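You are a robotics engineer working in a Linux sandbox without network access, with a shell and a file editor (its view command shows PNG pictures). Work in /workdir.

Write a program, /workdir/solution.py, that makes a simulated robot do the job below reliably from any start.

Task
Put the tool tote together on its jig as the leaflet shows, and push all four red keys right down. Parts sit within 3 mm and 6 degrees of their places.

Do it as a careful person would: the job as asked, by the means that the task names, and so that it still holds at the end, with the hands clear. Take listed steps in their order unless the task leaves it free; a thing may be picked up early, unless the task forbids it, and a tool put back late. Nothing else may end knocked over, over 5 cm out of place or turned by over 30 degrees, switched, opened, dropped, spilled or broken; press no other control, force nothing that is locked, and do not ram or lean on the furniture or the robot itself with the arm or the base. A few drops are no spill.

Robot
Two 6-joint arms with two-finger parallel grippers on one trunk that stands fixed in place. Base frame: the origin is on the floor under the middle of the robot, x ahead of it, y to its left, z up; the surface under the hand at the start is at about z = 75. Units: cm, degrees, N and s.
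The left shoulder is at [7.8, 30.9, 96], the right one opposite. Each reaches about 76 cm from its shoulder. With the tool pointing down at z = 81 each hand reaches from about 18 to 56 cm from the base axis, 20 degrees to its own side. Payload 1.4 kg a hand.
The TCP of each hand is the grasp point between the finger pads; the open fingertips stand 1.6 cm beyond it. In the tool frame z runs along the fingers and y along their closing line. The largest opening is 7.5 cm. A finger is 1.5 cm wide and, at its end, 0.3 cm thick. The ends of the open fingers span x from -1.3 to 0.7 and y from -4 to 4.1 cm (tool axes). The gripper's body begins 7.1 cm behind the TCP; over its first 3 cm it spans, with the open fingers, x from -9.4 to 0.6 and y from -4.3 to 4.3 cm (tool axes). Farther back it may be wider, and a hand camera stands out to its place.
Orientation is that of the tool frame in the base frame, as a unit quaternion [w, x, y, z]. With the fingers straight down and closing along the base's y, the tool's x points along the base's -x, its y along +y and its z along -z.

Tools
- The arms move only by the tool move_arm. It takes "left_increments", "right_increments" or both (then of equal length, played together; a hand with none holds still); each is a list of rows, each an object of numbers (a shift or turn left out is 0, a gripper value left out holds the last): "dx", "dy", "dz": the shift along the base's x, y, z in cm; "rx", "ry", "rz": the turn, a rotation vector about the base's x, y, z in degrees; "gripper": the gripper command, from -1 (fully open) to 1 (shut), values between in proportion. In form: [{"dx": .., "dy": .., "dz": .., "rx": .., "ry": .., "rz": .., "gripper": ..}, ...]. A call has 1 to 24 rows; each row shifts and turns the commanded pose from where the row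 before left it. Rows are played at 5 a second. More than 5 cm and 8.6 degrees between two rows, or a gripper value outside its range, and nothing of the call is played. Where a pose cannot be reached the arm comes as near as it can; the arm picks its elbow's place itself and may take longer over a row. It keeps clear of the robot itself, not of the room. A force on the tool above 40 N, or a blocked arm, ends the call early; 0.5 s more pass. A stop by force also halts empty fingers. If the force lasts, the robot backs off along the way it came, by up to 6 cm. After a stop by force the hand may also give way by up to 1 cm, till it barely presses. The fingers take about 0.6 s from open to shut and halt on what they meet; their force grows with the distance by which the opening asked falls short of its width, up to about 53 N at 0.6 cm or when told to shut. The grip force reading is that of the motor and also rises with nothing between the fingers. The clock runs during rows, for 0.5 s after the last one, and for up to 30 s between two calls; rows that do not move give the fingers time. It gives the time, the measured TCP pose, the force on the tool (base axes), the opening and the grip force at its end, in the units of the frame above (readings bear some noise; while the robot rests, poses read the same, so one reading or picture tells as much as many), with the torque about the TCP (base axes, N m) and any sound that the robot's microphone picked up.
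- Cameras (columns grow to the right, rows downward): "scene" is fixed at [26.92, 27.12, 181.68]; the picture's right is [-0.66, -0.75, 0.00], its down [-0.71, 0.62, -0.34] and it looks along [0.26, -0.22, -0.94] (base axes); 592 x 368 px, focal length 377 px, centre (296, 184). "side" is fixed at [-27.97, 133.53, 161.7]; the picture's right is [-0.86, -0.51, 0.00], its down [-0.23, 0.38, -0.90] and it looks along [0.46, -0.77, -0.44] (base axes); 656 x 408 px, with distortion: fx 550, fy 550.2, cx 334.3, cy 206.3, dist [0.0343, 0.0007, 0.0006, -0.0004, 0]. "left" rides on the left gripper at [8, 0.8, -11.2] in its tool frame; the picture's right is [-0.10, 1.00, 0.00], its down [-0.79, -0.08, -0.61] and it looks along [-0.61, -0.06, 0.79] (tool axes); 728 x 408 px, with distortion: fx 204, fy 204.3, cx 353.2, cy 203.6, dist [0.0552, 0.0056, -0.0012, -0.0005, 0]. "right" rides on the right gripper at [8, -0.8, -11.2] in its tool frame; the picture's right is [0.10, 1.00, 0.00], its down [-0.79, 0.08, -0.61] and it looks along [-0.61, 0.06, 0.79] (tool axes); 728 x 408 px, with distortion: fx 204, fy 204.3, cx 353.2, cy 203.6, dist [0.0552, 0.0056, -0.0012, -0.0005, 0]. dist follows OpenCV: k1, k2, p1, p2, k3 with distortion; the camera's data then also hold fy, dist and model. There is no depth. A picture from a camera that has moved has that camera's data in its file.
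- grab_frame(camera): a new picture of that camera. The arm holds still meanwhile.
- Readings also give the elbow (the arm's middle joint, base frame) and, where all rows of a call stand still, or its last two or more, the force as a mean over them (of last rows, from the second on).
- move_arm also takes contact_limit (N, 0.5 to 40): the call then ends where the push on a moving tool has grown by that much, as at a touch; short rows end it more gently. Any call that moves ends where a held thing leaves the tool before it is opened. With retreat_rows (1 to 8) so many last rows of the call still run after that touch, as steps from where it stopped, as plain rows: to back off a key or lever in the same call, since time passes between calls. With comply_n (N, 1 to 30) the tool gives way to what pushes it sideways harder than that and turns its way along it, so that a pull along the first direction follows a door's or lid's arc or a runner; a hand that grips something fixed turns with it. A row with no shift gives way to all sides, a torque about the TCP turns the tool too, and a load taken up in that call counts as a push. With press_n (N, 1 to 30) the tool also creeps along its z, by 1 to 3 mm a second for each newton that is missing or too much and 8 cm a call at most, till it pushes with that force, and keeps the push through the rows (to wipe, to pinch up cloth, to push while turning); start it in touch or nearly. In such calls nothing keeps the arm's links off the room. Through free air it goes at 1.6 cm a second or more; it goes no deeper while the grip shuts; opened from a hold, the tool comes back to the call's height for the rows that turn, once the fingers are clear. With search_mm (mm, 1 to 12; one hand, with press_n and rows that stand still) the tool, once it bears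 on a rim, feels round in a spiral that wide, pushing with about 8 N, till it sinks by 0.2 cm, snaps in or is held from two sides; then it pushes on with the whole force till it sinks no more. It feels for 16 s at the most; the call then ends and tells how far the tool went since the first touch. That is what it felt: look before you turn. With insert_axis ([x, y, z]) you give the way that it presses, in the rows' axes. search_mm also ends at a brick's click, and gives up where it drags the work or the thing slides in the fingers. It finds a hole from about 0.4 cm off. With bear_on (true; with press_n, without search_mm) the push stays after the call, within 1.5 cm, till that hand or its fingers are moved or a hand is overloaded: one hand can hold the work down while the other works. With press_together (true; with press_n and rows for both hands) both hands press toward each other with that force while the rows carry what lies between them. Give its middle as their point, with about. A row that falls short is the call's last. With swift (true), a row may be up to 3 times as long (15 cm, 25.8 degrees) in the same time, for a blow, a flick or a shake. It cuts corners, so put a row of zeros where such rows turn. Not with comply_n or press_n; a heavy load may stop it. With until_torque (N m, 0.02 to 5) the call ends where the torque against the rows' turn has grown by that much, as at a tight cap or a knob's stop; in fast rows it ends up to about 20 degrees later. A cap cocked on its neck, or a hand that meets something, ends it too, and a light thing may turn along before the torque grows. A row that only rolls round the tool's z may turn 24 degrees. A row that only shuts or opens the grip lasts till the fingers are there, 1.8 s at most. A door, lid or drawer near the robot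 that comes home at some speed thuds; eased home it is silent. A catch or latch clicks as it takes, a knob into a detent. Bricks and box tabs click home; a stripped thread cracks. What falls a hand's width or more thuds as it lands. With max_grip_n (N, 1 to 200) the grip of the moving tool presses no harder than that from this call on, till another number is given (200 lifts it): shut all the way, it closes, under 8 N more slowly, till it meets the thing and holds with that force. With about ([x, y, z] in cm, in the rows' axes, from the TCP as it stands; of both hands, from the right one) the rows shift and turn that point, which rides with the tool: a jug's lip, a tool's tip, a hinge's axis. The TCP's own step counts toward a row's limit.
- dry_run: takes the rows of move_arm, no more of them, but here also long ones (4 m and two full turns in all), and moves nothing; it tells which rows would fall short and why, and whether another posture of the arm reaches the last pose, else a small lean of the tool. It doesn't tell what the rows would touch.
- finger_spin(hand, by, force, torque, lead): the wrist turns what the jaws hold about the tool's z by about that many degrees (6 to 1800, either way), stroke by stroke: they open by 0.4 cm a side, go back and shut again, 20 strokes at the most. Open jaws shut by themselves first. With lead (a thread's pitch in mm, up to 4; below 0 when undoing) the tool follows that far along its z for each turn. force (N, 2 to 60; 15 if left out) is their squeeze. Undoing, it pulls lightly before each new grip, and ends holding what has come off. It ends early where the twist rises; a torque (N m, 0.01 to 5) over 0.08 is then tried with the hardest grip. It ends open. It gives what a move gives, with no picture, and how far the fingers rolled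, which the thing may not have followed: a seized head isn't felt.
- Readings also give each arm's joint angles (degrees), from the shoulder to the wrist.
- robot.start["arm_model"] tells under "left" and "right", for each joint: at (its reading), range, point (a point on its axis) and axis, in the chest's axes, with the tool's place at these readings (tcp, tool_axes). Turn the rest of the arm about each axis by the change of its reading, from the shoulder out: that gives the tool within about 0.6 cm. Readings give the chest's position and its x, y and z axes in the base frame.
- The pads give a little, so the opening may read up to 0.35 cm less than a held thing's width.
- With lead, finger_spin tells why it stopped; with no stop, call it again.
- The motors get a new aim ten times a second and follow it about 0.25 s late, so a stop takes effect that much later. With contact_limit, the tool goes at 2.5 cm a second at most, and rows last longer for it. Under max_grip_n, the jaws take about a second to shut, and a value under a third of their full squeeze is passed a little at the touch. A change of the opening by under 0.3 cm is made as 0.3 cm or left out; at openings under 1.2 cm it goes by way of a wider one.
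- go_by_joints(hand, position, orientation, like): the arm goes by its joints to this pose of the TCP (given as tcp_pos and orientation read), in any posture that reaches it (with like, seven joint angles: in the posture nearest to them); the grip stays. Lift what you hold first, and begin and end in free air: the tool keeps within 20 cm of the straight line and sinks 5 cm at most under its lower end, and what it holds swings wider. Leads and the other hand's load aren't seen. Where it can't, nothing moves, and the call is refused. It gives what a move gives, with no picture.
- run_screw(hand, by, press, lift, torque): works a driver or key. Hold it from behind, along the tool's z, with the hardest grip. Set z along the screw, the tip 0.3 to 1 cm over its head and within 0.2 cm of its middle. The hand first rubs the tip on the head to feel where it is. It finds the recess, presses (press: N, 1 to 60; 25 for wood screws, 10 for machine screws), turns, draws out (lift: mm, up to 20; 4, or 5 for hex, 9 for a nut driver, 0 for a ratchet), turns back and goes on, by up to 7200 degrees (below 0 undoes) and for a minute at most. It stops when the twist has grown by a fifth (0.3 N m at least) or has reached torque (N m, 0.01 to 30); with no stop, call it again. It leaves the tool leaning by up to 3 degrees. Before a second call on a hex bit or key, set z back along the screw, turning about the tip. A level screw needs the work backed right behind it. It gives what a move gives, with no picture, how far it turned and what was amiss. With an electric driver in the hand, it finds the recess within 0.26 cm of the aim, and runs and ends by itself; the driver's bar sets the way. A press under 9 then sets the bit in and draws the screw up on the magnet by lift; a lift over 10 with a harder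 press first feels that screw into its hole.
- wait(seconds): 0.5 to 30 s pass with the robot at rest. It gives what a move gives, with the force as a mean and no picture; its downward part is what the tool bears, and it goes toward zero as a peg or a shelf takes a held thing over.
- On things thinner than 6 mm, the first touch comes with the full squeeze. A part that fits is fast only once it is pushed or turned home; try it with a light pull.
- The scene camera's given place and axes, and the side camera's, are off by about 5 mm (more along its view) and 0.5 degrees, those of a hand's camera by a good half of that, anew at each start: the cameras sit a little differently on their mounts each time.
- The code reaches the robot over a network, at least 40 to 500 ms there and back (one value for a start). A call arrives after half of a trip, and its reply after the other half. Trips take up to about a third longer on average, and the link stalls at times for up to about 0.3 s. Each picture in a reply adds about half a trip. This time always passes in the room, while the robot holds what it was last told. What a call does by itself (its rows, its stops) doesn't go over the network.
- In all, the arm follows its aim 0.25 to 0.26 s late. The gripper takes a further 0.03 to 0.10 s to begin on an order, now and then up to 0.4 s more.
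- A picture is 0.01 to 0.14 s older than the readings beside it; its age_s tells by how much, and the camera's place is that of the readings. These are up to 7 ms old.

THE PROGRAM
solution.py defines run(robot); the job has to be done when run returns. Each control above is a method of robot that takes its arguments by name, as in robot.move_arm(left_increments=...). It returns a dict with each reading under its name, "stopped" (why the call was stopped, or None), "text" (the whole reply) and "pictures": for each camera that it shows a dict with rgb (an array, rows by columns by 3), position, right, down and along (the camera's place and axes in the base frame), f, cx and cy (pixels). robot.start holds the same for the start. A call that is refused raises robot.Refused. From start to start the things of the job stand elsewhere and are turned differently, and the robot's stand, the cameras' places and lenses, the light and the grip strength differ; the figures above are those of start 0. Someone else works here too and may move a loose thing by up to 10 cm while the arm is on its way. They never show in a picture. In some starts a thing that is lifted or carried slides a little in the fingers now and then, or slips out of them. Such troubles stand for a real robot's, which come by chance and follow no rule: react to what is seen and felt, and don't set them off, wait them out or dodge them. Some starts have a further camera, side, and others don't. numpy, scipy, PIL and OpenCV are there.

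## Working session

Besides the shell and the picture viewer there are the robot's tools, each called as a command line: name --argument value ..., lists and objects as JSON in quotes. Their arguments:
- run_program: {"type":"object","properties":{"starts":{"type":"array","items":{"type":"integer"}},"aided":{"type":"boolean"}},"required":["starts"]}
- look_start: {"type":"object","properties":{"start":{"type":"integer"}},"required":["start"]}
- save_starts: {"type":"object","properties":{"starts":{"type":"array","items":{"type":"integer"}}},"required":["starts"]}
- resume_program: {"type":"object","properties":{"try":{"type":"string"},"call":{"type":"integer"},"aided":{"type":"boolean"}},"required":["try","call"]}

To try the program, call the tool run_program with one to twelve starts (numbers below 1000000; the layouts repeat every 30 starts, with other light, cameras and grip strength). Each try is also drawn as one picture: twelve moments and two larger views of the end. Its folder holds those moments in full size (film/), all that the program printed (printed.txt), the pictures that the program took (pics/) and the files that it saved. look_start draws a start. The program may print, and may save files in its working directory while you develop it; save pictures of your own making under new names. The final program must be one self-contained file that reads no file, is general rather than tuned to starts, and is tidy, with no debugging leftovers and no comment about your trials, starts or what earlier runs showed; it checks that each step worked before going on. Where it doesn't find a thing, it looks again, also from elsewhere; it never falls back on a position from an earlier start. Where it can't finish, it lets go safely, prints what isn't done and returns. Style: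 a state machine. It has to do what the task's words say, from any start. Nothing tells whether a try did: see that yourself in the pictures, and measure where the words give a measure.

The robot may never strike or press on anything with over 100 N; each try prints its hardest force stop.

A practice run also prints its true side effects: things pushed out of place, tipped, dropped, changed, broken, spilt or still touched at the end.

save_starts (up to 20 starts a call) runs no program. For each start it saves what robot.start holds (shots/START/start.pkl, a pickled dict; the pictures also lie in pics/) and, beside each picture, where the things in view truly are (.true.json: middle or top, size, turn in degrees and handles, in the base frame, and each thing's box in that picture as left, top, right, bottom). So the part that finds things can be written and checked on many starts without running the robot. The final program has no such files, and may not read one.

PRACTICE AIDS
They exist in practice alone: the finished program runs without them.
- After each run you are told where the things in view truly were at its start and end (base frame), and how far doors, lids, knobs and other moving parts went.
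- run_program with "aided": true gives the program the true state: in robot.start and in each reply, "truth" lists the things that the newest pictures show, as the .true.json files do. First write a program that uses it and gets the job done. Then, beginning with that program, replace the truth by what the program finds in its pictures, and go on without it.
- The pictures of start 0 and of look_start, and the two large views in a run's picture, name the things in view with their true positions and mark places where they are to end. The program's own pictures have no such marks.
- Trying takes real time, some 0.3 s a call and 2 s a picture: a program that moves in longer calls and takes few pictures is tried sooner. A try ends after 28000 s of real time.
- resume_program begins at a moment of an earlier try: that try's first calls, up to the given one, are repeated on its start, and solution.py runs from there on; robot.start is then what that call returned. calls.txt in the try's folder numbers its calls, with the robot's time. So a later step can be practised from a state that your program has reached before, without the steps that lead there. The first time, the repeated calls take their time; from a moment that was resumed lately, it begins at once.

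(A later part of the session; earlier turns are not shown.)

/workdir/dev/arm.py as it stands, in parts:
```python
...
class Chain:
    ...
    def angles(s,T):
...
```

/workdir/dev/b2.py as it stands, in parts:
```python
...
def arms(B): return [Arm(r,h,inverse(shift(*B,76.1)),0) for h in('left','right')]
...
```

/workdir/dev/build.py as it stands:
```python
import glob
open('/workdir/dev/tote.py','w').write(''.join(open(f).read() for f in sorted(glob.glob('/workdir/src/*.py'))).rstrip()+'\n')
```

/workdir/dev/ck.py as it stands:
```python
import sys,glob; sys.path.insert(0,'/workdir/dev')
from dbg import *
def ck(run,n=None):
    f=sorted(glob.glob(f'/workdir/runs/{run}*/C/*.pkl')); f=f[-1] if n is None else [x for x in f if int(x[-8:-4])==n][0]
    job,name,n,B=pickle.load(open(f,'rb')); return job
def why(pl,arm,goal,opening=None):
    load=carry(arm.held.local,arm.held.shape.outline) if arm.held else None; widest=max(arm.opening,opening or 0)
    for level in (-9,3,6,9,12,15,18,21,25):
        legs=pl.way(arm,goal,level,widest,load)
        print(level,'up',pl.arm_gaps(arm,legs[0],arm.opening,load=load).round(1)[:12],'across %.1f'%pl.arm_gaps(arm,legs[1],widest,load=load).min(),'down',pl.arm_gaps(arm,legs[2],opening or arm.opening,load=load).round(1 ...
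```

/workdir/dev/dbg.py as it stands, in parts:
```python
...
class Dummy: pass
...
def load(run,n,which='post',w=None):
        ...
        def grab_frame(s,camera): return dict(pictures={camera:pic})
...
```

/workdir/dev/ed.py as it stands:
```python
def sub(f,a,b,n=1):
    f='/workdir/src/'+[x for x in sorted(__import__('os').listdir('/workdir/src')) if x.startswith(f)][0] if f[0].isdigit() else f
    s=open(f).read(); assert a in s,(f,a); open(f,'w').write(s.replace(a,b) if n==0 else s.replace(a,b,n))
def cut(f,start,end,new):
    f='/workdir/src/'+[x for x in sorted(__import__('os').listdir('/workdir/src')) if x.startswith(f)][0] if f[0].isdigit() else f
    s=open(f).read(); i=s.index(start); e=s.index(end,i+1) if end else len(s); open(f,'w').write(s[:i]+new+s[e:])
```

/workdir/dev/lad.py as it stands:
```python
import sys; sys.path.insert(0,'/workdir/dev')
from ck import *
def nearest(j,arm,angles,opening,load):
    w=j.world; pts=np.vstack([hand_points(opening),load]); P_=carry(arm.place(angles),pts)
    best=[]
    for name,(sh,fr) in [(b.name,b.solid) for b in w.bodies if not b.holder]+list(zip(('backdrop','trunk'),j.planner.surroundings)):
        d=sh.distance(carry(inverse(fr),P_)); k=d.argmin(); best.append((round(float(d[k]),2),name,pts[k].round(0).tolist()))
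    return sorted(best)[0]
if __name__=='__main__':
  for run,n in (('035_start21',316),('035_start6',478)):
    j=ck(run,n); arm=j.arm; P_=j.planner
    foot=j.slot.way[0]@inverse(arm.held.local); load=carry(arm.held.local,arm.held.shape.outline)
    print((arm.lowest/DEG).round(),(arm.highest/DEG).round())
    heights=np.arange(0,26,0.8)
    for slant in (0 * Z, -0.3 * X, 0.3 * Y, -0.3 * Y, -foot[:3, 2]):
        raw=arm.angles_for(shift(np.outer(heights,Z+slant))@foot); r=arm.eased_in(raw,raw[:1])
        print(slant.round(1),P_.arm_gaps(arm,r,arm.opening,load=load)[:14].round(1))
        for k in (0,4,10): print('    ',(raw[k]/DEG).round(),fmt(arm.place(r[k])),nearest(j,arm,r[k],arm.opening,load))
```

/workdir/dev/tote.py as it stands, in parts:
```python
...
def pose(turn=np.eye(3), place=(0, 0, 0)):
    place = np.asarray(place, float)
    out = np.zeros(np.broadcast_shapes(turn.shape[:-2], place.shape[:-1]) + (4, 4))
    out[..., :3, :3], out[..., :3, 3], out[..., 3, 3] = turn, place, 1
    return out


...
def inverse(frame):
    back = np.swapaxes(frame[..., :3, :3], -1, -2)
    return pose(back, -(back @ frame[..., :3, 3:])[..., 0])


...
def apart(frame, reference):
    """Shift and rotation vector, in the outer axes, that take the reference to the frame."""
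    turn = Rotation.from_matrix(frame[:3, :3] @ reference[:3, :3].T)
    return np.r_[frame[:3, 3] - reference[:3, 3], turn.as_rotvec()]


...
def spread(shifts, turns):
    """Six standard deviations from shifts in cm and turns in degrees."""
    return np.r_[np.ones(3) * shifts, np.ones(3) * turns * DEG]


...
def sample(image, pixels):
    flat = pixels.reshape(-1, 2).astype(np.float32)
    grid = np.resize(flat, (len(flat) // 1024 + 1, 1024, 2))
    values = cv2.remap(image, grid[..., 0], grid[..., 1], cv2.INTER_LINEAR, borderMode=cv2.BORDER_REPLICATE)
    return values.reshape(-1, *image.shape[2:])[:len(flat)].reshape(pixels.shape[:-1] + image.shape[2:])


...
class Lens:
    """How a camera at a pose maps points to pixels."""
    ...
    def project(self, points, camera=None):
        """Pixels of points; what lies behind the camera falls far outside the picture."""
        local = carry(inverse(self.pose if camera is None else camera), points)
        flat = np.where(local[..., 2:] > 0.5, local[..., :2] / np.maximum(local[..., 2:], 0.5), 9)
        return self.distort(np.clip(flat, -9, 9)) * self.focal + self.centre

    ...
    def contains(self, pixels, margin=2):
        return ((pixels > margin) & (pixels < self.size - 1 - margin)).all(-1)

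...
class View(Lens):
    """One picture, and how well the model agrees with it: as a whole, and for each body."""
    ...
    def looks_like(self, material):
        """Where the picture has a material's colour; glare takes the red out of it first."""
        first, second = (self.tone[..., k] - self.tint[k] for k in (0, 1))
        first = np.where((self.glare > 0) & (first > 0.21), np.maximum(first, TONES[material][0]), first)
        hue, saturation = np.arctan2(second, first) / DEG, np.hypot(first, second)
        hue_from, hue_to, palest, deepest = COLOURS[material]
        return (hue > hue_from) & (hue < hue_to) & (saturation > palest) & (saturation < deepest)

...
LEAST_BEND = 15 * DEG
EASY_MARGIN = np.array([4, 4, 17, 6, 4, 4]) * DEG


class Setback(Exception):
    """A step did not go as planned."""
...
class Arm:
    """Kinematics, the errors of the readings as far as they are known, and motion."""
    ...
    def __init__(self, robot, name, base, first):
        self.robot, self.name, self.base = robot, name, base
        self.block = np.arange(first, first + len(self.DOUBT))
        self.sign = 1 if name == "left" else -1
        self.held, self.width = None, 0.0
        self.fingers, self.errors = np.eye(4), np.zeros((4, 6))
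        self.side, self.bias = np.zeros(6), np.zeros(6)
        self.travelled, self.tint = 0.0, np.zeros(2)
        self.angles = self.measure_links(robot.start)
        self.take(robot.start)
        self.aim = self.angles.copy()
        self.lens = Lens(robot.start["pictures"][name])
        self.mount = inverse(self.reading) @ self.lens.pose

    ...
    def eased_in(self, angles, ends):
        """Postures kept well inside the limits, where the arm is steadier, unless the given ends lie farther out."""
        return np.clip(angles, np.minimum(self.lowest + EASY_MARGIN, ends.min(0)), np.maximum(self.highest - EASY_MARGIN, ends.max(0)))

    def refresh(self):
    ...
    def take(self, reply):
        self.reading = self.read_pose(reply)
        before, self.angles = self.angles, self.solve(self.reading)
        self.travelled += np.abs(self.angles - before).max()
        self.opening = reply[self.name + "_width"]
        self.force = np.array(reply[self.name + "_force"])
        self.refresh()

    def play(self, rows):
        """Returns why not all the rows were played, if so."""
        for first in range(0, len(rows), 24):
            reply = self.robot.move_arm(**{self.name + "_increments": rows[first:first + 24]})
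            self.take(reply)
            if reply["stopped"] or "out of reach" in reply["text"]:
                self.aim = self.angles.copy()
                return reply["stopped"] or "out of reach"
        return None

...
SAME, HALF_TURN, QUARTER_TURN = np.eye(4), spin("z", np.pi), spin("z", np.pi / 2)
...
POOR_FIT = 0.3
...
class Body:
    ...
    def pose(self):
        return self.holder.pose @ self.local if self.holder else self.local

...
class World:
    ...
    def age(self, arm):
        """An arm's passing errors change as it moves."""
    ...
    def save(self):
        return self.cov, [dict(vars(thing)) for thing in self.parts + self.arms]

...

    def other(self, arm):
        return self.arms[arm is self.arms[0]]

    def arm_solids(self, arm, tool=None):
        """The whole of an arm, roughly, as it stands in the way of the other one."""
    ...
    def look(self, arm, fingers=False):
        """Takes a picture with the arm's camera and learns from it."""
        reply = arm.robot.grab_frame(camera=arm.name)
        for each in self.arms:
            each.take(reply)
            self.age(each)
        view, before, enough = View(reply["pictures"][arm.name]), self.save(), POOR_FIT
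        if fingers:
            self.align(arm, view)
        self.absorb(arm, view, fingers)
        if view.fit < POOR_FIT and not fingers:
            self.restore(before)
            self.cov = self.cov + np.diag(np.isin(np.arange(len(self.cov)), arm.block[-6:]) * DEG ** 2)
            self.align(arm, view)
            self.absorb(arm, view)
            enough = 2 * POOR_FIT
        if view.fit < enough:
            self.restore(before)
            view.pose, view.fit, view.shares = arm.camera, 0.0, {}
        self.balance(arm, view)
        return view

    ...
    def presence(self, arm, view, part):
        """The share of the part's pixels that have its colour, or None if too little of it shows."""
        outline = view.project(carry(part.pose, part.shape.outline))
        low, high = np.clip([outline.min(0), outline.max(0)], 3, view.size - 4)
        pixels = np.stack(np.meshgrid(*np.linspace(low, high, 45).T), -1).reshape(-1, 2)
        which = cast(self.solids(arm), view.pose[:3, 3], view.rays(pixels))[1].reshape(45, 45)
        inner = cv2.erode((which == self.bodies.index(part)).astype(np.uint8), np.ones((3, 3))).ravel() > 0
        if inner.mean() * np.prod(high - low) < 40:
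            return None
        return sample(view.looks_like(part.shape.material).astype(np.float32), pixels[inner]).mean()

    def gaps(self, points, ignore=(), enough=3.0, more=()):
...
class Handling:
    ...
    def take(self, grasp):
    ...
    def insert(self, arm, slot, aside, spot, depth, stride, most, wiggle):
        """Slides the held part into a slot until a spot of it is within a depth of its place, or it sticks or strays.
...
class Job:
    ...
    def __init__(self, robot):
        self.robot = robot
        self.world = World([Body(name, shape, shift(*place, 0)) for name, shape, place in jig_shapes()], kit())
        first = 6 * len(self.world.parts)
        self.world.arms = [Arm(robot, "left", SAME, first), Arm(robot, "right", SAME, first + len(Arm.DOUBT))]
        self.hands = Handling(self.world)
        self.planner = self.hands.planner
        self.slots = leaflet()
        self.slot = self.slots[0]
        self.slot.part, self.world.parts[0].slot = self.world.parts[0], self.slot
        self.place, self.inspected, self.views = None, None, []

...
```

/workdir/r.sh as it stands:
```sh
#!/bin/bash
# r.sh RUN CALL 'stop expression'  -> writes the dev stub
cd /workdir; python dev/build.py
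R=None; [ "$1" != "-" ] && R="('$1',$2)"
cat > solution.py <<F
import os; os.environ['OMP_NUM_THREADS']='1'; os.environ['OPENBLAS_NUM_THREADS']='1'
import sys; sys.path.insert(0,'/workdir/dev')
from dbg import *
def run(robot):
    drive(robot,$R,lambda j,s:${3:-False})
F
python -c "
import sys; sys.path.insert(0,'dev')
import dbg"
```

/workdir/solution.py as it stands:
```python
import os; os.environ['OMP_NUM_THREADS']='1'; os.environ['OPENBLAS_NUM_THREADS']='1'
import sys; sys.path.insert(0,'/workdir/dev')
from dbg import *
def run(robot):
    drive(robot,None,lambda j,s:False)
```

```bash
cd /workdir && python - <<'E'
import sys; sys.path.insert(0,'dev')
from ed import *
sub('40','''        return np.clip(angles, np.minimum(self.lowest + EASY_MARGIN, ends.min(0)), np.maximum(self.highest - EASY_MARGIN, ends.max(0)))
''','''        lowest, highest = np.minimum(self.lowest + EASY_MARGIN, ends.min(0)), np.maximum(self.highest - EASY_MARGIN, ends.max(0))
        return np.clip(angles + np.maximum(lowest[2] - angles[:, 2:3], 0) * DRAW_IN, lowest, highest)
''')
sub('40','''EASY_MARGIN = np.array([4, 4, 17, 6, 4, 4]) * DEG
''','''EASY_MARGIN = np.array([4, 4, 17, 6, 4, 4]) * DEG
# How the joints turn to draw the wrist straight toward the shoulder.
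DRAW_IN = np.array([0, -0.5, 1, -0.5, 0, 0])
''')
E
./r.sh - -; python dev/lad.py | grep -v "^    "; cat dev/c8.py
```

```text
[-144.  -84.   15.  -70.  -84. -114.] [169. 114. 157.  98.  84. 114.]
[0. 0. 0.] [0.6 0.8 1.  1.2 1.4 1.6 1.8 3.  3.  3.  3.  3.  3.  3. ]
[-0.3 -0.  -0. ] [0.6 0.8 1.1 1.3 1.5 1.6 3.  3.  3.  3.  3.  3.  3.  3. ]
[0.  0.3 0. ] [0.6 0.8 1.  1.2 1.3 1.5 1.7 3.  3.  3.  3.  3.  3.  3. ]
[-0.  -0.3 -0. ] [0.6 0.8 1.1 1.3 1.4 1.7 1.9 3.  3.  3.  3.  3.  3.  3. ]
[ 0.  -0.9  0.5] [0.6 1.  1.3 1.6 1.9 3.  3.  3.  3.  3.  3.  3.  3.  3. ]
[-169.  -84.   15.  -70.  -84. -114.] [144. 114. 157.  98.  84. 114.]
[0. 0. 0.] [1.  1.7 2.5 3.  3.  3.  3.  3.  3.  3.  3.  3.  3.  3. ]
[-0.3 -0.  -0. ] [1.  1.8 2.5 3.  3.  3.  3.  3.  3.  3.  3.  3.  3.  3. ]
[0.  0.3 0. ] [1.  1.8 2.5 3.  3.  3.  3.  3.  3.  3.  2.8 3.  3.  3. ]
[-0.  -0.3 -0. ] [1.  1.7 2.4 3.  3.  3.  3.  3.  3.  3.  3.  3.  3.  3. ]
[-0.6 -0.   0.8] [1.  2.4 3.  3.  3.  3.  3.  3.  3.  3.  3.  3.  3.  3. ]
"""sequential planner test"""
import sys; sys.path.insert(0,'dev')
from c6 import *
def best(j,k,parts):
    j.slot=s=j.slots[k]; arm=j.arm; pl=j.planner
    holds=[h for h in s.holds if pl.merit(arm,s.way@h,0.0,j.world.parts)>0]
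    plans=pl.plan(parts,arm,holds)
    if not plans: return None,'NONE'+str([tuple(p.pose[:2,3].round()) for p in parts]).replace('np.float64','')
    g,place=max(plans,key=lambda p:p[0].merit)
    li=[i for i,h in enumerate(KINDS[g.part.name].lifts) if h is g.hold]
    return g.part,'(%.0f,%.0f)'%tuple(g.part.pose[:2,3])+('D' if place is None else 'R%d'%li[0])+':%.1f'%g.merit
for i in (map(int,sys.argv[1:]) if len(sys.argv)>1 else range(30)):
    j=job_for(i); P_=j.world.parts; t=time.time(); out=[]
    keys=P_[8:]
    for p in keys:
        pts=carry(p.pose,p.shape.outline)
        if ((np.abs(pts[:,0])<7.4)&(pts[:,1]<17.8)).any(): out.append('clear '+best(j,3,[p])[1])
    fit(j,1,P_[1]); fit(j,2,P_[2])
    for k in (3,4,9,10,11):
        if k==9:
            for a,p in zip((5,6,7,8),(4,3,5,6)): fit(j,a,P_[p])
        p,s=best(j,k,P_[7:8] if k==9 else [q for q in keys if not q.slot]); out.append(s)
        if p: fit(j,k,p)
    print(i,*out,'%.0fs'%(time.time()-t),flush=True)
```

```bash
cd /workdir && sed -n '/== fetch left key of the bottom/,$p' runs/035_start28/log.txt | grep -v "slide . *to" | cut -c1-190 | head -40; grep "find" runs/035_start28/log.txt | head -8 | cut -c1-190
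```

```text
[132] == fetch left key of the bottom t=178
[135]  travel r (-22.90 -47.89 27.15) miss (-0.23 0.11 -0.34 | 0.4 0.4 -0.3) room 6
[139]  travel l (-17.67 21.44 6.32) miss (-0.11 0.20 0.15 | 0.1 0.3 -0.1) room 42
[140] look left fit 0.61 0.4s bottom:0.68 end:0.61 end:0.53 key:0.94 key:0.82
[140]  find key (-14.97 26.21 0.69) [0.01 1.   0.  ] yaw 19 true(-15.0 26.2 0.7 y19 t90) est-true(0.03 0.01 -0.01)
[140] == fetch left key of the bottom t=192
[145]  travel l (-7.64 18.65 9.06) miss (0.03 -0.01 0.11 | -0.1 0.3 0.3) room 24
[146] look left fit 0.65 0.3s bottom:0.52 end:0.66 divider:0.73 handle:0.98 key:0.93 key:0.96
[146] ## left key of the bottom, fetch: a key is no longer where it was
[146] == recover left key of the bottom t=204
[148] look left fit 0.55 0.3s bottom:0.45 end:0.58 divider:0.72 divider:0.62 handle:0.95 key:0.96 key:0.97
[148] == next_slot left key of the bottom t=206
[148] == search left key of the bottom t=206
[152]  travel l (-10.45 13.58 12.27) miss (-0.18 -0.08 -0.06 | 0.0 0.4 -0.0) room 36
[153] look left fit 0.68 0.4s bottom:0.79 end:0.65 end:0.60 side:0.62 divider:0.53 divider:0.61 handle:0.97 key:0.82 key:0.94 key:0.98
[153]  find key (-12.74 14.11 0.62) [-0.05  1.    0.01] yaw -46 true(-12.8 14.1 0.7 y-47 t90) est-true(0.06 0.01 -0.08)
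[153] == fetch left key of the bottom t=212
[157]  travel l (-7.62 18.58 8.98) miss (-0.09 0.12 -0.09 | 0.2 0.2 -0.0) room 24
[158] look left fit 0.62 0.3s bottom:0.46 end:0.62 divider:0.74 handle:0.97 key:0.94 key:0.94
[158] ## left key of the bottom, fetch: a key is no longer where it was
[158] == recover left key of the bottom t=220
[160] look left fit 0.55 0.3s bottom:0.52 end:0.56 divider:0.65 divider:0.62 handle:0.97 key:0.91 key:0.94
[160] == next_slot left key of the bottom t=222
[160] == search left key of the bottom t=222
[162]  travel l (-10.20 24.36 8.52) miss (0.23 -0.06 0.16 | -0.2 0.1 0.2) room 24
[163] look left fit 0.66 0.3s bottom:0.72 end:0.67 divider:0.82 divider:0.33 handle:0.98 key:0.00 key:0.77 key:0.91
[165]  travel l (-0.48 16.36 9.34) miss (-0.53 -0.02 -0.07 | -0.1 0.3 0.1) room 24
[166] look left fit 0.71 0.3s bottom:0.73 end:0.64 divider:0.67 handle:0.74 key:0.74 key:0.90
[171]  travel l (-14.91 28.79 9.33) miss (-0.06 0.09 -0.10 | 0.1 0.1 -0.1) room 32
[172] look left fit 0.64 0.3s end:0.00 divider:0.77 handle:1.00 key:0.80 key:0.36 key:0.93
[172]  find key (-12.84 14.19 0.66) [-0.    1.    0.05] yaw -50 true(-12.8 14.1 0.7 y-47 t90) est-true(-0.04 0.09 -0.04)
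[176]  travel l (-14.42 -2.55 12.27) miss (-0.00 -0.26 0.30 | -0.4 -0.2 0.1) room 27
[177] look left fit 0.51 0.3s bottom:0.63 end:0.59 side:0.31 side:0.32
[181]  travel l (-4.91 28.79 9.33) miss (-0.02 0.17 -0.30 | -0.0 0.4 -0.3) room 24
[182] look left fit 0.71 0.3s bottom:0.23 end:0.83 divider:0.77 handle:0.94 key:0.70 key:0.95 key:0.93
[183] look left fit 0.71 0.2s bottom:0.23 end:0.73 divider:0.76 handle:0.94 key:0.74 key:0.99 key:0.91
[185]  travel l (6.58 22.45 12.27) miss (-0.13 0.06 0.15 | -0.1 -0.3 0.4) room 7
[186] look left fit 0.76 0.4s bottom:0.57 end:0.72 end:0.70 divider:0.71 key:0.90 key:0.91 key:0.89
[189]  travel l (4.65 17.30 8.52) miss (0.03 -0.05 0.15 | 0.0 0.2 -0.0) room 17
[190] look left fit 0.70 0.4s bottom:0.67 end:0.71 divider:0.55 handle:0.93 key:0.72 key:0.67 key:0.92
[0] == find_jig bottom t=0 (0.00 0.00 0.00 | 0.0 0.0 0.0) true(0.0 0.0 2.6 y-90 t0) est-true(0.00 0.00 0.05)
[18]  find handle (-1.72 42.70 0.80) [-0.01  0.    1.  ] yaw 180 true(-1.7 42.6 0.8 y-1 t0) est-true(-0.02 0.10 0.00)
[18]  find key (-5.16 37.28 0.70) [ 0.  1. -0.] yaw 122 true(-5.2 37.2 0.7 y123 t90) est-true(0.04 0.08 -0.00)
[18]  find key (-4.07 24.28 0.70) [ 0.  1. -0.] yaw 114 true(-4.1 24.2 0.7 y114 t90) est-true(0.03 0.08 -0.00)
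[18]  find key (-12.81 14.20 0.69) [0. 1. 0.] yaw -47 true(-12.8 14.1 0.7 y-47 t90) est-true(-0.01 0.10 -0.01)
[21]  find key (-17.14 27.13 0.71) [ 0.  1. -0.] yaw -84 true(-15.0 26.2 0.7 y19 t90) est-true(-2.14 0.93 0.01)
[140]  find key (-14.97 26.21 0.69) [0.01 1.   0.  ] yaw 19 true(-15.0 26.2 0.7 y19 t90) est-true(0.03 0.01 -0.01)
[153]  find key (-12.74 14.11 0.62) [-0.05  1.    0.01] yaw -46 true(-12.8 14.1 0.7 y-47 t90) est-true(0.06 0.01 -0.08)
```

```bash
cd /workdir && python dev/ov.py 035_start28 140r 146r 153r 172 && python - <<'E'
import sys; sys.path.insert(0,'dev')
from dbg import *
for n in (140,146,153,172):
    w,arm,v,d=load('runs/035_start28',n); v.tint=arm.tint
    print(n,arm.tint,[(p.pose[:2,3].round(0).tolist(),w.presence(arm,v,p)) for p in w.parts[8:] if p.known])
    for t in d['truth']:
        if t['name']=='tenon key':
            c=np.array(t['centre'])-[46.5,-2,76.1]+[0,0,.6]; u=v.project(c[None])[0].astype(int)
            if v.contains(u): print('   ',c.round(1),v.rgb[u[1],u[0]],(v.tone[u[1],u[0],:2]-v.tint).round(2))
E
```

```text
140 [ 0.03 -0.  ] [([-5.0, 37.0], None), ([-4.0, 24.0], np.float32(0.95048976)), ([-13.0, 14.0], np.float32(0.97570455))]
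    [-15.   26.2   1.3] [255 206 171] [0.17 0.18]
    [-4.1 24.2  1.3] [255 193 144] [0.24 0.28]
    [-12.8  14.1   1.3] [206 103  70] [0.6  0.33]
146 [ 0.03 -0.01] [([-5.0, 37.0], None), ([-4.0, 24.0], np.float32(0.9690171)), ([-15.0, 26.0], np.float32(0.4770825))]
    [-5.2 37.2  1.3] [123 125 123] [-0.04  0.02]
    [-15.   26.2   1.3] [255 210 168] [0.16 0.21]
    [-4.1 24.2  1.3] [246 122  85] [0.62 0.32]
    [-12.8  14.1   1.3] [255 246 215] [0.01 0.13]
153 [ 0.02 -0.01] [([-5.0, 37.0], np.float32(0.9440417)), ([-4.0, 24.0], np.float32(0.90389496)), ([-15.0, 26.0], np.float32(0.99072444))]
    [-5.2 37.2  1.3] [255 182 128] [0.3  0.34]
    [-15.   26.2   1.3] [255 155 112] [0.45 0.31]
    [-4.1 24.2  1.3] [255 165 118] [0.39 0.32]
    [-12.8  14.1   1.3] [255 184 146] [0.29 0.23]
172 [ 0.02 -0.02] [([-5.0, 37.0], np.float32(0.8539094)), ([-4.0, 24.0], np.float32(0.7864471)), ([-15.0, 26.0], np.float32(0.9859423))]
    [-5.2 37.2  1.3] [255 200 148] [0.21 0.3 ]
    [-15.   26.2   1.3] [255 133  99] [0.59 0.29]
    [-4.1 24.2  1.3] [118 117 110] [-0.02  0.07]
    [-12.8  14.1   1.3] [255 180 139] [0.3  0.25]
```

View /workdir/v/a.png

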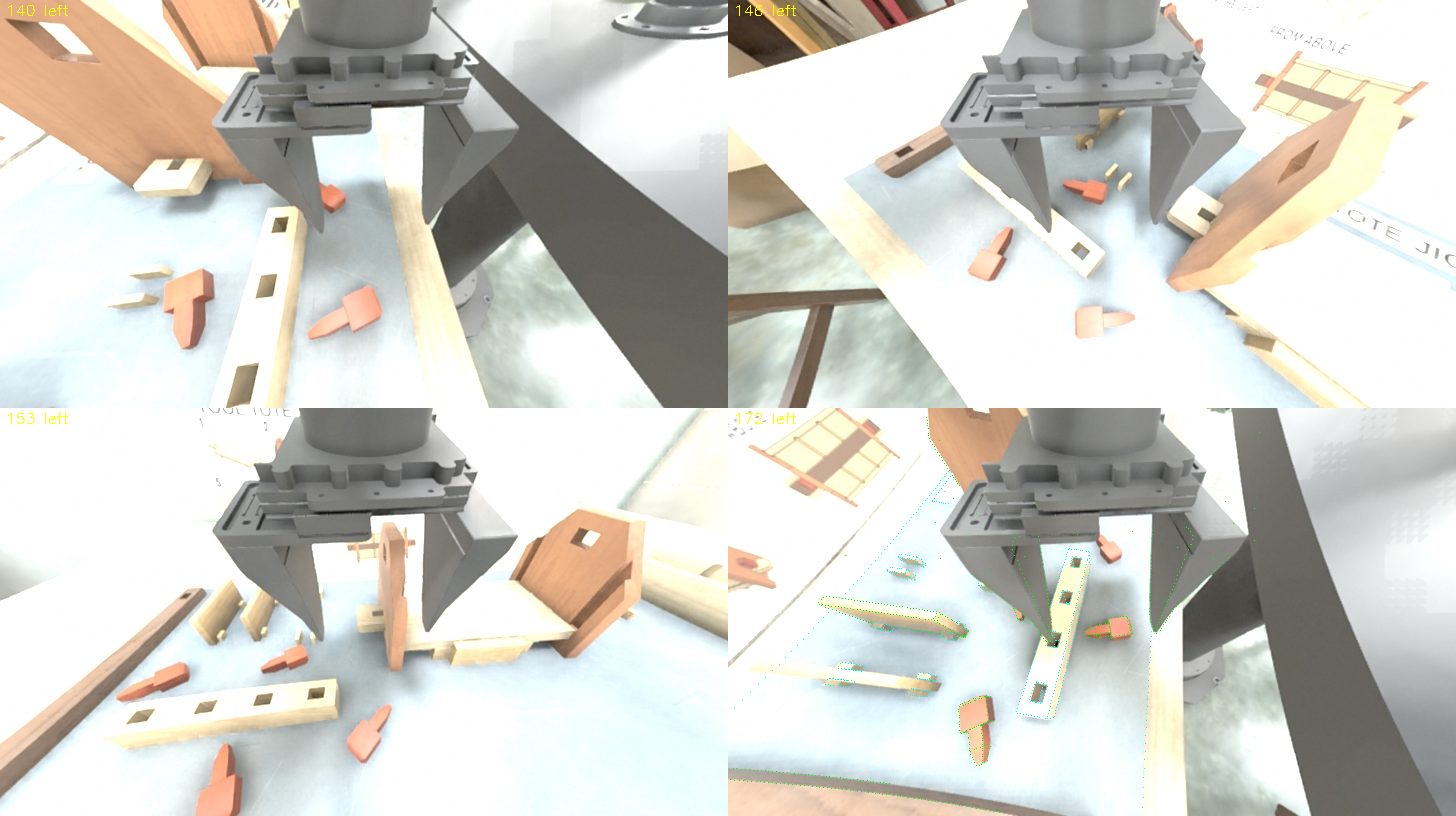

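```bash
cd /workdir && python - <<'E'
import sys; sys.path.insert(0,'dev')
from ed import *
sub('50','''        if inner.mean() * np.prod(high - low) < 40:
            return None
        return sample(view.looks_like(part.shape.material).astype(np.float32), pixels[inner]).mean()
''','''        alike = sample(view.looks_like(part.shape.material).astype(np.float32), pixels)
        inner &= (alike > 0.5) | (sample(view.glare, pixels) == 0)
        return alike[inner].mean() if inner.mean() * np.prod(high - low) > 40 else None
''')
E
./r.sh - -
```

```text
(no output)
```

run_program --starts '[19,21,28,4,9,11]' --aided true

```text
start 19: the program ran to its end; ended at 29 s after 38 calls; force stops 0; side effects: none; picture: runs/036_start19/film.png
truly, at the start (base frame, cm): tote end middle [56.5, -24.2, 83.4], turned -90.0 degrees; tote handle middle [49.5, 43.9, 76.9], turned 149.0 degrees; tote end middle [56.5, 20.2, 83.4], turned 90.0 degrees; tenon key middle [35.2, 31.6, 76.8], turned -62.0 degrees; tote side middle [51.5, -32.0, 78.6], turned 0.0 degrees; tenon key middle [48.1, 25.0, 76.8], turned -116.0 degrees; tote side middle [51.5, -38.0, 78.6], turned 180.0 degrees; tenon key middle [41.5, 22.1, 78.9], turned -90.0 degrees; tote divider middle [56.5, 27.0, 78.5], turned 0.0 degrees; tenon key middle [45.7, 17.1, 76.8], turned 96.0 degrees; tote divider middle [56.5, 32.5, 78.5], turned 0.0 degrees; tote bottom middle [51.5, -2.0, 78.7], turned -90.0 degrees; tool tote jig board middle [49.0, -2.0, 77.2], turned -90.0 degrees
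truly, at the end (base frame, cm): tote end middle [56.5, -24.2, 83.4], turned -90.0 degrees; tote handle middle [49.5, 43.9, 76.9], turned 149.0 degrees; tote end middle [56.5, 20.2, 83.4], turned 90.0 degrees; tenon key middle [35.2, 31.6, 76.8], turned -62.0 degrees; tote side middle [51.5, -32.0, 78.6], turned 0.0 degrees; tenon key middle [48.1, 25.0, 76.8], turned -116.0 degrees; tote side middle [51.5, -38.0, 78.6], turned 180.0 degrees; tenon key middle [41.5, 22.1, 78.9], turned -90.0 degrees; tote divider middle [56.5, 27.0, 78.5], turned 0.0 degrees; tenon key middle [45.7, 17.1, 76.8], turned 96.0 degrees; tote divider middle [56.5, 32.5, 78.5], turned 0.0 degrees
bottom, survey: 'left_orientation'
CRASH
bottom, survey: 'left_orientation'
CRASH
bottom, survey: 'left_orientation'
CRASH
bottom, survey: 'left_orientation'
CRASH
bottom, survey: 'left_orientation'
CRASH
bottom, survey: 'left_orientation'
CRASH
bottom, survey: 'left_orientation'
CRASH
bottom, survey: 'left_orientation'
CRASH
bottom, survey: 'left_orientation'
CRASH
bottom, survey: 'left_orientation'
CRASH
bottom, survey: 'left_orientation'
CRASH
Not done: left end, right end, left key of the bottom, right key of the bottom, far side, near side, right divider, left divider,

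start 21: the program ran to its end; ended at 25 s after 38 calls; force stops 0; side effects: none; picture: runs/036_start21/film.png
truly, at the start (base frame, cm): tote end middle [56.5, -24.2, 83.4], turned -90.0 degrees; tote handle middle [36.7, 38.8, 76.9], turned 86.0 degrees; tote end middle [56.5, 20.2, 83.4], turned 90.0 degrees; tenon key middle [47.6, 41.3, 76.8], turned 172.0 degrees; tote side middle [51.5, -32.0, 78.6], turned 0.0 degrees; tenon key middle [44.6, 32.1, 76.8], turned -100.0 degrees; tote side middle [51.5, -38.0, 78.6], turned 180.0 degrees; tenon key middle [45.6, 24.7, 76.8], turned 54.0 degrees; tote divider middle [56.5, 27.0, 78.5], turned 0.0 degrees; tenon key middle [37.3, 20.1, 76.8], turned 39.0 degrees; tote divider middle [56.5, 32.5, 78.5], turned 0.0 degrees; tote bottom middle [51.5, -2.0, 78.7], turned -90.0 degrees; tool tote jig board middle [49.0, -2.0, 77.2], turned -90.0 degrees
truly, at the end (base frame, cm): tote end middle [56.5, -24.2, 83.4], turned -90.0 degrees; tote handle middle [36.7, 38.8, 76.9], turned 86.0 degrees; tote end middle [56.5, 20.2, 83.4], turned 90.0 degrees; tenon key middle [47.6, 41.3, 76.8], turned 172.0 degrees; tote side middle [51.5, -32.0, 78.6], turned 0.0 degrees; tenon key middle [44.6, 32.1, 76.8], turned -100.0 degrees; tote side middle [51.5, -38.0, 78.6], turned 180.0 degrees; tenon key middle [45.6, 24.7, 76.8], turned 54.0 degrees; tote divider middle [56.5, 27.0, 78.5], turned 0.0 degrees; tenon key middle [37.3, 20.1, 76.8], turned 39.0 degrees; tote divider middle [56.5, 32.5, 78.5], turned 0.0 degrees
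bottom, survey: 'left_orientation'
CRASH
bottom, survey: 'left_orientation'
CRASH
bottom, survey: 'left_orientation'
CRASH
bottom, survey: 'left_orientation'
CRASH
bottom, survey: 'left_orientation'
CRASH
bottom, survey: 'left_orientation'
CRASH
bottom, survey: 'left_orientation'
CRASH
bottom, survey: 'left_orientation'
CRASH
bottom, survey: 'left_orientation'
CRASH
bottom, survey: 'left_orientation'
CRASH
bottom, survey: 'left_orientation'
CRASH
Not done: left end, right end, left key of the bottom, right key of the bottom, far side, near side, right divider, left divider,

start 28: the program ran to its end; ended at 27 s after 38 calls; force stops 0; side effects: none; picture: runs/036_start28/film.png
truly, at the start (base frame, cm): tote end middle [51.5, -24.2, 83.4], turned -90.0 degrees; tote handle middle [44.8, 40.6, 76.9], turned -1.0 degrees; tote end middle [51.5, 20.2, 83.4], turned 90.0 degrees; tenon key middle [41.3, 35.2, 76.8], turned 123.0 degrees; tote side middle [46.5, -32.0, 78.6], turned 0.0 degrees; tenon key middle [31.5, 24.2, 76.8], turned 19.0 degrees; tote side middle [46.5, -38.0, 78.6], turned 180.0 degrees; tenon key middle [42.4, 22.2, 76.8], turned 114.0 degrees; tote divider middle [51.5, 27.0, 78.5], turned 0.0 degrees; tenon key middle [33.7, 12.1, 76.8], turned -47.0 degrees; tote divider middle [51.5, 32.5, 78.5], turned 0.0 degrees; tote bottom middle [46.5, -2.0, 78.7], turned -90.0 degrees; tool tote jig board middle [44.0, -2.0, 77.2], turned -90.0 degrees
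truly, at the end (base frame, cm): tote end middle [51.5, -24.2, 83.4], turned -90.0 degrees; tote handle middle [44.8, 40.6, 76.9], turned -1.0 degrees; tote end middle [51.5, 20.2, 83.4], turned 90.0 degrees; tenon key middle [41.3, 35.2, 76.8], turned 123.0 degrees; tote side middle [46.5, -32.0, 78.6], turned 0.0 degrees; tenon key middle [31.5, 24.2, 76.8], turned 19.0 degrees; tote side middle [46.5, -38.0, 78.6], turned 180.0 degrees; tenon key middle [42.4, 22.2, 76.8], turned 114.0 degrees; tote divider middle [51.5, 27.0, 78.5], turned 0.0 degrees; tenon key middle [33.7, 12.1, 76.8], turned -47.0 degrees; tote divider middle [51.5, 32.5, 78.5], turned 0.0 degrees
bottom, survey: 'left_orientation'
CRASH
bottom, survey: 'left_orientation'
CRASH
bottom, survey: 'left_orientation'
CRASH
bottom, survey: 'left_orientation'
CRASH
bottom, survey: 'left_orientation'
CRASH
bottom, survey: 'left_orientation'
CRASH
bottom, survey: 'left_orientation'
CRASH
bottom, survey: 'left_orientation'
CRASH
bottom, survey: 'left_orientation'
CRASH
bottom, survey: 'left_orientation'
CRASH
bottom, survey: 'left_orientation'
CRASH
Not done: left end, right end, left key of the bottom, right key of the bottom, far side, near side, right divider, left divider,

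start 4: the program ran to its end; ended at 28 s after 38 calls; force stops 0; side effects: none; picture: runs/036_start4/film.png
truly, at the start (base frame, cm): tote end middle [56.5, -24.2, 83.4], turned -90.0 degrees; tote handle middle [50.5, 39.0, 76.9], turned 0.0 degrees; tote end middle [56.5, 20.2, 83.4], turned 90.0 degrees; tenon key middle [45.9, 34.6, 76.8], turned -13.0 degrees; tote side middle [51.5, -32.0, 78.6], turned 0.0 degrees; tenon key middle [33.4, 23.9, 76.8], turned -99.0 degrees; tote side middle [51.5, -38.0, 78.6], turned 180.0 degrees; tenon key middle [41.5, 22.1, 78.9], turned -90.0 degrees; tote divider middle [56.5, 27.0, 78.5], turned 0.0 degrees; tenon key middle [45.7, 19.8, 76.8], turned 135.0 degrees; tote divider middle [56.5, 32.5, 78.5], turned 0.0 degrees; tote bottom middle [51.5, -2.0, 78.7], turned -90.0 degrees; tool tote jig board middle [49.0, -2.0, 77.2], turned -90.0 degrees
truly, at the end (base frame, cm): tote end middle [56.5, -24.2, 83.4], turned -90.0 degrees; tote handle middle [50.5, 39.0, 76.9], turned 0.0 degrees; tote end middle [56.5, 20.2, 83.4], turned 90.0 degrees; tenon key middle [45.9, 34.6, 76.8], turned -13.0 degrees; tote side middle [51.5, -32.0, 78.6], turned 0.0 degrees; tenon key middle [33.4, 23.9, 76.8], turned -99.0 degrees; tote side middle [51.5, -38.0, 78.6], turned 180.0 degrees; tenon key middle [41.5, 22.1, 78.9], turned -90.0 degrees; tote divider middle [56.5, 27.0, 78.5], turned 0.0 degrees; tenon key middle [45.7, 19.8, 76.8], turned 135.0 degrees; tote divider middle [56.5, 32.5, 78.5], turned 0.0 degrees
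bottom, survey: 'left_orientation'
CRASH
bottom, survey: 'left_orientation'
CRASH
bottom, survey: 'left_orientation'
CRASH
bottom, survey: 'left_orientation'
CRASH
bottom, survey: 'left_orientation'
CRASH
bottom, survey: 'left_orientation'
CRASH
bottom, survey: 'left_orientation'
CRASH
bottom, survey: 'left_orientation'
CRASH
bottom, survey: 'left_orientation'
CRASH
bottom, survey: 'left_orientation'
CRASH
bottom, survey: 'left_orientation'
CRASH
Not done: left end, right end, left key of the bottom, right key of the bottom, far side, near side, right divider, left divider,

start 9: the program ran to its end; ended at 29 s after 38 calls; force stops 0; side effects: none; picture: runs/036_start9/film.png
truly, at the start (base frame, cm): tote end middle [56.5, -24.2, 83.4], turned -90.0 degrees; tote handle middle [50.5, 39.0, 76.9], turned 0.0 degrees; tote end middle [56.5, 20.2, 83.4], turned 90.0 degrees; tenon key middle [42.4, 43.5, 76.8], turned 91.0 degrees; tote side middle [51.5, -32.0, 78.6], turned 0.0 degrees; tenon key middle [44.6, 33.6, 76.8], turned -118.0 degrees; tote side middle [51.5, -38.0, 78.6], turned 180.0 degrees; tenon key middle [45.7, 22.1, 76.8], turned 107.0 degrees; tote divider middle [56.5, 27.0, 78.5], turned 0.0 degrees; tenon key middle [36.8, 20.5, 76.8], turned 39.0 degrees; tote divider middle [56.5, 32.5, 78.5], turned 0.0 degrees
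truly, at the end (base frame, cm): tote end middle [56.5, -24.2, 83.4], turned -90.0 degrees; tote handle middle [50.5, 39.0, 76.9], turned 0.0 degrees; tote end middle [56.5, 20.2, 83.4], turned 90.0 degrees; tenon key middle [42.4, 43.5, 76.8], turned 91.0 degrees; tote side middle [51.5, -32.0, 78.6], turned 0.0 degrees; tenon key middle [44.6, 33.6, 76.8], turned -118.0 degrees; tote side middle [51.5, -38.0, 78.6], turned 180.0 degrees; tenon key middle [45.7, 22.1, 76.8], turned 107.0 degrees; tote divider middle [56.5, 27.0, 78.5], turned 0.0 degrees; tenon key middle [36.8, 20.5, 76.8], turned 39.0 degrees; tote divider middle [56.5, 32.5, 78.5], turned 0.0 degrees
bottom, survey: 'left_orientation'
CRASH
bottom, survey: 'left_orientation'
CRASH
bottom, survey: 'left_orientation'
CRASH
bottom, survey: 'left_orientation'
CRASH
bottom, survey: 'left_orientation'
CRASH
bottom, survey: 'left_orientation'
CRASH
bottom, survey: 'left_orientation'
CRASH
bottom, survey: 'left_orientation'
CRASH
bottom, survey: 'left_orientation'
CRASH
bottom, survey: 'left_orientation'
CRASH
bottom, survey: 'left_orientation'
CRASH
Not done: left end, right end, left key of the bottom, right key of the bottom, far side, near side, right divider, left divider,

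start 11: the program ran to its end; ended at 23 s after 38 calls; force stops 0; side effects: none; picture: runs/036_start11/film.png
truly, at the start (base frame, cm): tote end middle [51.5, -24.2, 83.4], turned -90.0 degrees; tote handle middle [40.6, 38.9, 76.9], turned -7.0 degrees; tote end middle [51.5, 20.2, 83.4], turned 90.0 degrees; tenon key middle [43.6, 31.9, 76.8], turned -93.0 degrees; tote side middle [46.5, -32.0, 78.6], turned 0.0 degrees; tenon key middle [41.4, 23.0, 76.8], turned 166.0 degrees; tote side middle [46.5, -38.0, 78.6], turned 180.0 degrees; tenon key middle [33.0, 19.8, 76.8], turned -43.0 degrees; tote divider middle [51.5, 27.0, 78.5], turned 0.0 degrees; tenon key middle [35.2, 7.8, 76.8], turned 129.0 degrees; tote divider middle [51.5, 32.5, 78.5], turned 0.0 degrees; tote bottom middle [46.5, -2.0, 78.7], turned -90.0 degrees; tool tote jig board middle [44.0, -2.0, 77.2], turned -90.0 degrees
truly, at the end (base frame, cm): tote end middle [51.5, -24.2, 83.4], turned -90.0 degrees; tote handle middle [40.6, 38.9, 76.9], turned -7.0 degrees; tote end middle [51.5, 20.2, 83.4], turned 90.0 degrees; tenon key middle [43.6, 31.9, 76.8], turned -93.0 degrees; tote side middle [46.5, -32.0, 78.6], turned 0.0 degrees; tenon key middle [41.4, 23.0, 76.8], turned 166.0 degrees; tote side middle [46.5, -38.0, 78.6], turned 180.0 degrees; tenon key middle [33.0, 19.8, 76.8], turned -43.0 degrees; tote divider middle [51.5, 27.0, 78.5], turned 0.0 degrees; tenon key middle [35.2, 7.8, 76.8], turned 129.0 degrees; tote divider middle [51.5, 32.5, 78.5], turned 0.0 degrees
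bottom, survey: 'left_orientation'
CRASH
bottom, survey: 'left_orientation'
CRASH
bottom, survey: 'left_orientation'
CRASH
bottom, survey: 'left_orientation'
CRASH
bottom, survey: 'left_orientation'
CRASH
bottom, survey: 'left_orientation'
CRASH
bottom, survey: 'left_orientation'
CRASH
bottom, survey: 'left_orientation'
CRASH
bottom, survey: 'left_orientation'
CRASH
bottom, survey: 'left_orientation'
CRASH
bottom, survey: 'left_orientation'
CRASH
Not done: left end, right end, left key of the bottom, right key of the bottom, far side, near side, right divider, left divider,
```

```bash
cd /workdir && python - <<'E'
import sys; sys.path.insert(0,'dev')
from dbg import *
import glob
st=pickle.load(open('shots/19/start.pkl','rb'))
def rp(r,n): return pose(Rotation.from_quat(r[n+"_orientation"], scalar_first=True).as_matrix(), r[n+"_tcp_pos"])
M={n:inverse(rp(st,n))@Lens(st['pictures'][n]).pose for n in('left','right')}
print(st['left_orientation'],st['left_tcp_pos'],st['pictures']['left']['position'],st['pictures']['left']['right'])
w=None; out=[]
for f in sorted(glob.glob('runs/035_start19/L/0*.pkl')):
    n=int(f[-8:-4]); w,arm,v,d=load('runs/035_start19',n,w=w)
    out.append(np.r_[n,apart(Lens(d['pic']).pose@inverse(M[arm.name]),arm.reading)/spread(1,1)])
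out=np.array(out); m=np.abs(out[:,1:4]).max(1)
print(np.percentile(m,[10,50,75,90,99]).round(3), np.percentile(np.abs(out[:,4:]).max(1),[10,50,75,90,99]).round(3)); print(out[np.argsort(-m)[:12]])
E
```

```text
[-0.001, -0.002, 1.0, 0.006] [26.94, 45.6, 100.23] [ 18.98  46.22 111.43] [0.1  1.   0.01]
[0.03 0.06 0.08 0.1  0.24] [0.05 0.12 0.16 0.18 0.27]
[[411.     0.     0.12  -0.26   0.21   0.27   0.08]
 [408.     0.     0.12  -0.25   0.21   0.27   0.08]
 [399.     0.01   0.1   -0.21   0.17   0.23   0.08]
 [504.     0.16   0.09   0.07  -0.13   0.06  -0.07]
 [107.     0.15   0.05  -0.02  -0.17  -0.04   0.18]
 [164.     0.07  -0.15   0.01  -0.01  -0.06  -0.17]
 [165.    -0.01  -0.01  -0.14   0.17   0.16  -0.1 ]
 [160.     0.02   0.04  -0.13   0.18   0.15  -0.05]
 [118.    -0.01  -0.13  -0.03  -0.09   0.12  -0.13]
 [156.     0.02   0.04  -0.12   0.17   0.13  -0.05]
 [529.     0.12   0.05  -0.02   0.     0.07   0.02]
 [507.     0.11   0.03  -0.03   0.07   0.18   0.06]]
```

```bash
cd /workdir && cat > dev/rn.py <<'E'
import sys; sys.path.insert(0,'dev')
from dbg import *
import glob
def rp(r,n): return pose(Rotation.from_quat(r[n+"_orientation"], scalar_first=True).as_matrix(), r[n+"_tcp_pos"])
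for s in (10,5):
    st=pickle.load(open(f'shots/{s}/start.pkl','rb'))
    M={n:inverse(rp(st,n))@Lens(st['pictures'][n]).pose for n in('left','right')}
    if s==10: print([repr(x) for x in st['pictures']['left']['position']],[repr(x) for x in st['pictures']['left']['right']])
    w=None; A={'left':[],'right':[]}; Bv={'left':[],'right':[]}; last={}
    for f in sorted(glob.glob(f'runs/035_start{s}/L/0*.pkl'))[8:]:
        n=int(f[-8:-4]); w,arm,v,d=load(f'runs/035_start{s}',n,'pre',w=w); pre=arm.camera; rd=arm.reading@M[arm.name]; tr=arm.travelled
        w,arm,v,d=load(f'runs/035_start{s}',n,w=w)
        if tr>0:
            A[arm.name].append(apart(inverse(rd)@Lens(d['pic']).pose,SAME)/spread(1,1)); Bv[arm.name].append(apart(inverse(pre)@arm.camera,SAME)/spread(1,1))
    for k in A:
        a,b=np.array(A[k]),np.array(Bv[k]); print(s,k,len(a),'mean',a.mean(0).round(3),'std',a.std(0).round(3),'innov std',b.std(0).round(3))
        a=a-a.mean(0); print('   slope',((a*b).sum(0)/(a*a).sum(0)).round(2))
E
python dev/rn.py
```

```text
['np.float64(18.86)', 'np.float64(45.96)', 'np.float64(111.14)'] ['np.float64(0.1011)', 'np.float64(0.9948)', 'np.float64(0.0155)']
10 left 106 mean [ 0.   -0.08 -0.01  0.01 -0.06  0.15] std [0.06 0.04 0.05 0.08 0.09 0.07] innov std [0.06 0.07 0.07 0.11 0.13 0.12]
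   slope [0.1  0.23 0.   0.05 0.45 0.32]
10 right 71 mean [-0.03 -0.01  0.    0.07 -0.01 -0.03] std [0.03 0.04 0.03 0.08 0.08 0.07] innov std [0.06 0.07 0.06 0.23 0.14 0.11]
   slope [ 0.45  0.2  -0.19  0.69  0.11  0.06]
5 left 98 mean [-0.03  0.07  0.02 -0.02 -0.07 -0.03] std [0.05 0.04 0.03 0.08 0.06 0.05] innov std [0.04 0.04 0.05 0.08 0.11 0.09]
   slope [0.09 0.11 0.24 0.01 0.6  0.44]
5 right 66 mean [ 0.01  0.04  0.    0.03 -0.01 -0.06] std [0.04 0.03 0.03 0.08 0.08 0.07] innov std [0.07 0.06 0.08 0.23 0.14 0.1 ]
   slope [0.12 0.27 0.36 0.37 0.79 0.25]
```

```bash
cd /workdir && python - <<'E'
import sys,re; sys.path.insert(0,'dev')
from ed import *
sub('50','''        reply = arm.robot.grab_frame(camera=arm.name)
        for each in self.arms:
            each.take(reply)
            self.age(each)
        view, before, enough = View(reply["pictures"][arm.name]), self.save(), POOR_FIT
''','''        for each in self.arms:
            self.age(each)
        view = View(arm.robot.grab_frame(camera=arm.name)["pictures"][arm.name])
        before, enough = self.save(), POOR_FIT
''')
sub('40','''            self.take(reply)
            if reply''','''            self.take(reply)
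            self.other.take(reply)
            if reply''')
sub('40','''        self.held, self.width = None, 0.0
''','''        self.other, self.held, self.width = None, None, 0.0
''')
sub('50','''    def other(self, arm):
        return self.arms[arm is self.arms[0]]

''','')
sub('80','''        self.world.arms = [Arm(robot, "left", SAME, first), Arm(robot, "right", SAME, first + len(Arm.DOUBT))]
''','''        left, right = Arm(robot, "left", SAME, first), Arm(robot, "right", SAME, first + len(Arm.DOUBT))
        self.world.arms, left.other, right.other = [left, right], right, left
''')
import glob
for f in glob.glob('src/*.py'):
    s=open(f).read(); t=re.sub(r'(self\.world|world|self)\.other\(arm\)','arm.other',s)
    if s!=t: open(f,'w').write(t)
E
grep -n "arm.other" src/*.py | cut -c1-170; grep -n "\.other(" dev/*.py | grep -v tote.py; cat dev/c6.py | head -30
```

```text
src/50_world.py:146:        return [body.solid for body in self.bodies] + self.hand_solids(arm) + self.arm_solids(arm.other)
src/50_world.py:156:        blind = np.maximum(blind, np.minimum(view.blind_spot(self.arm_solids(arm.other)[:2]), 1))
src/60_plan.py:59:        other = arm.other
src/60_plan.py:133:        world, other = self.world, arm.other
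src/60_plan.py:166:        other = arm.other
src/70_skills.py:61:            self.park(arm.other)
src/70_skills.py:66:        observer = arm.other
src/80_job.py:330:            hands.post_observer(arm, arm.pose[None], top_of(arm.held), broadside(arm.held, arm.other), 22)
dev/c5.py:4:arm=job.arm; ob=job.world.other(arm); pl=job.planner; s=1
dev/e3.py:89:        self.park(self.world.other(arm))
dev/e3.py:92:            self.park(self.world.other(arm))
dev/g6.py:9:    blind=np.maximum(v2.blind_spot(w.hand_solids(arm)),np.minimum(v2.blind_spot(w.arm_solids(w.other(arm))[:2]),1))
"""planner test on the true layouts"""
import sys; sys.path.insert(0,'dev')
from b3 import *
def job_for(i):
    st=pickle.load(open(f'shots/{i}/start.pkl','rb'))
    class Rb: start=st
    j=Job(Rb()); w=j.world; B,tr=truth(things(i)); ks=iter(w.parts[8:])
    for a in w.arms: a.base=inverse(shift(B)); a.angles=a.parked(); a.refresh()
    for n,p,yaw,tilt in tr:
        if n=='handle': T=shift(p)@spin('z',yaw*DEG); b=w.parts[7]
        else:
            b=next(ks); T=shift(p) if tilt<10 else shift(p)@spin('z',(yaw-90)*DEG)@spin('x',90*DEG)@(QUARTER_TURN if p[2]>1 else SAME)
        w.assume(b,T,spread(.1,1))
    return j
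def fit(j,k,part): s=j.slots[k]; s.part=part; part.slot=s; part.local=s.nominal
def options(j,k,parts):
    j.slot=s=j.slots[k]; arm=j.arm; pl=j.planner
    holds=[h for h in s.holds if pl.merit(arm,s.way@h,0.0,j.world.parts)>0]; out=[]
    for p in parts:
        g=pl.grasps(arm,p,holds); r=pl.relay(p,arm,holds)
        out.append('(%.0f,%.0f)'%tuple(p.pose[:2,3])+('D%.1f'%g[0].merit if g else '')+('R%.1f'%r[0].merit if r else '-'))
    return f'{len(holds)}h '+' '.join(out)
if __name__=='__main__':
  for i in (map(int,sys.argv[1:]) if len(sys.argv)>1 else range(30)):
    j=job_for(i); P_=j.world.parts; t=time.time()
    fit(j,1,P_[1]); fit(j,2,P_[2]); a=options(j,3,P_[8:]); b=options(j,4,P_[8:9])
    for k,p in zip((5,6,7,8),(4,3,5,6)): fit(j,k,P_[p])
    print(i,a,'|',b,'|',options(j,9,P_[7:8]),'%.0fs'%(time.time()-t))
```

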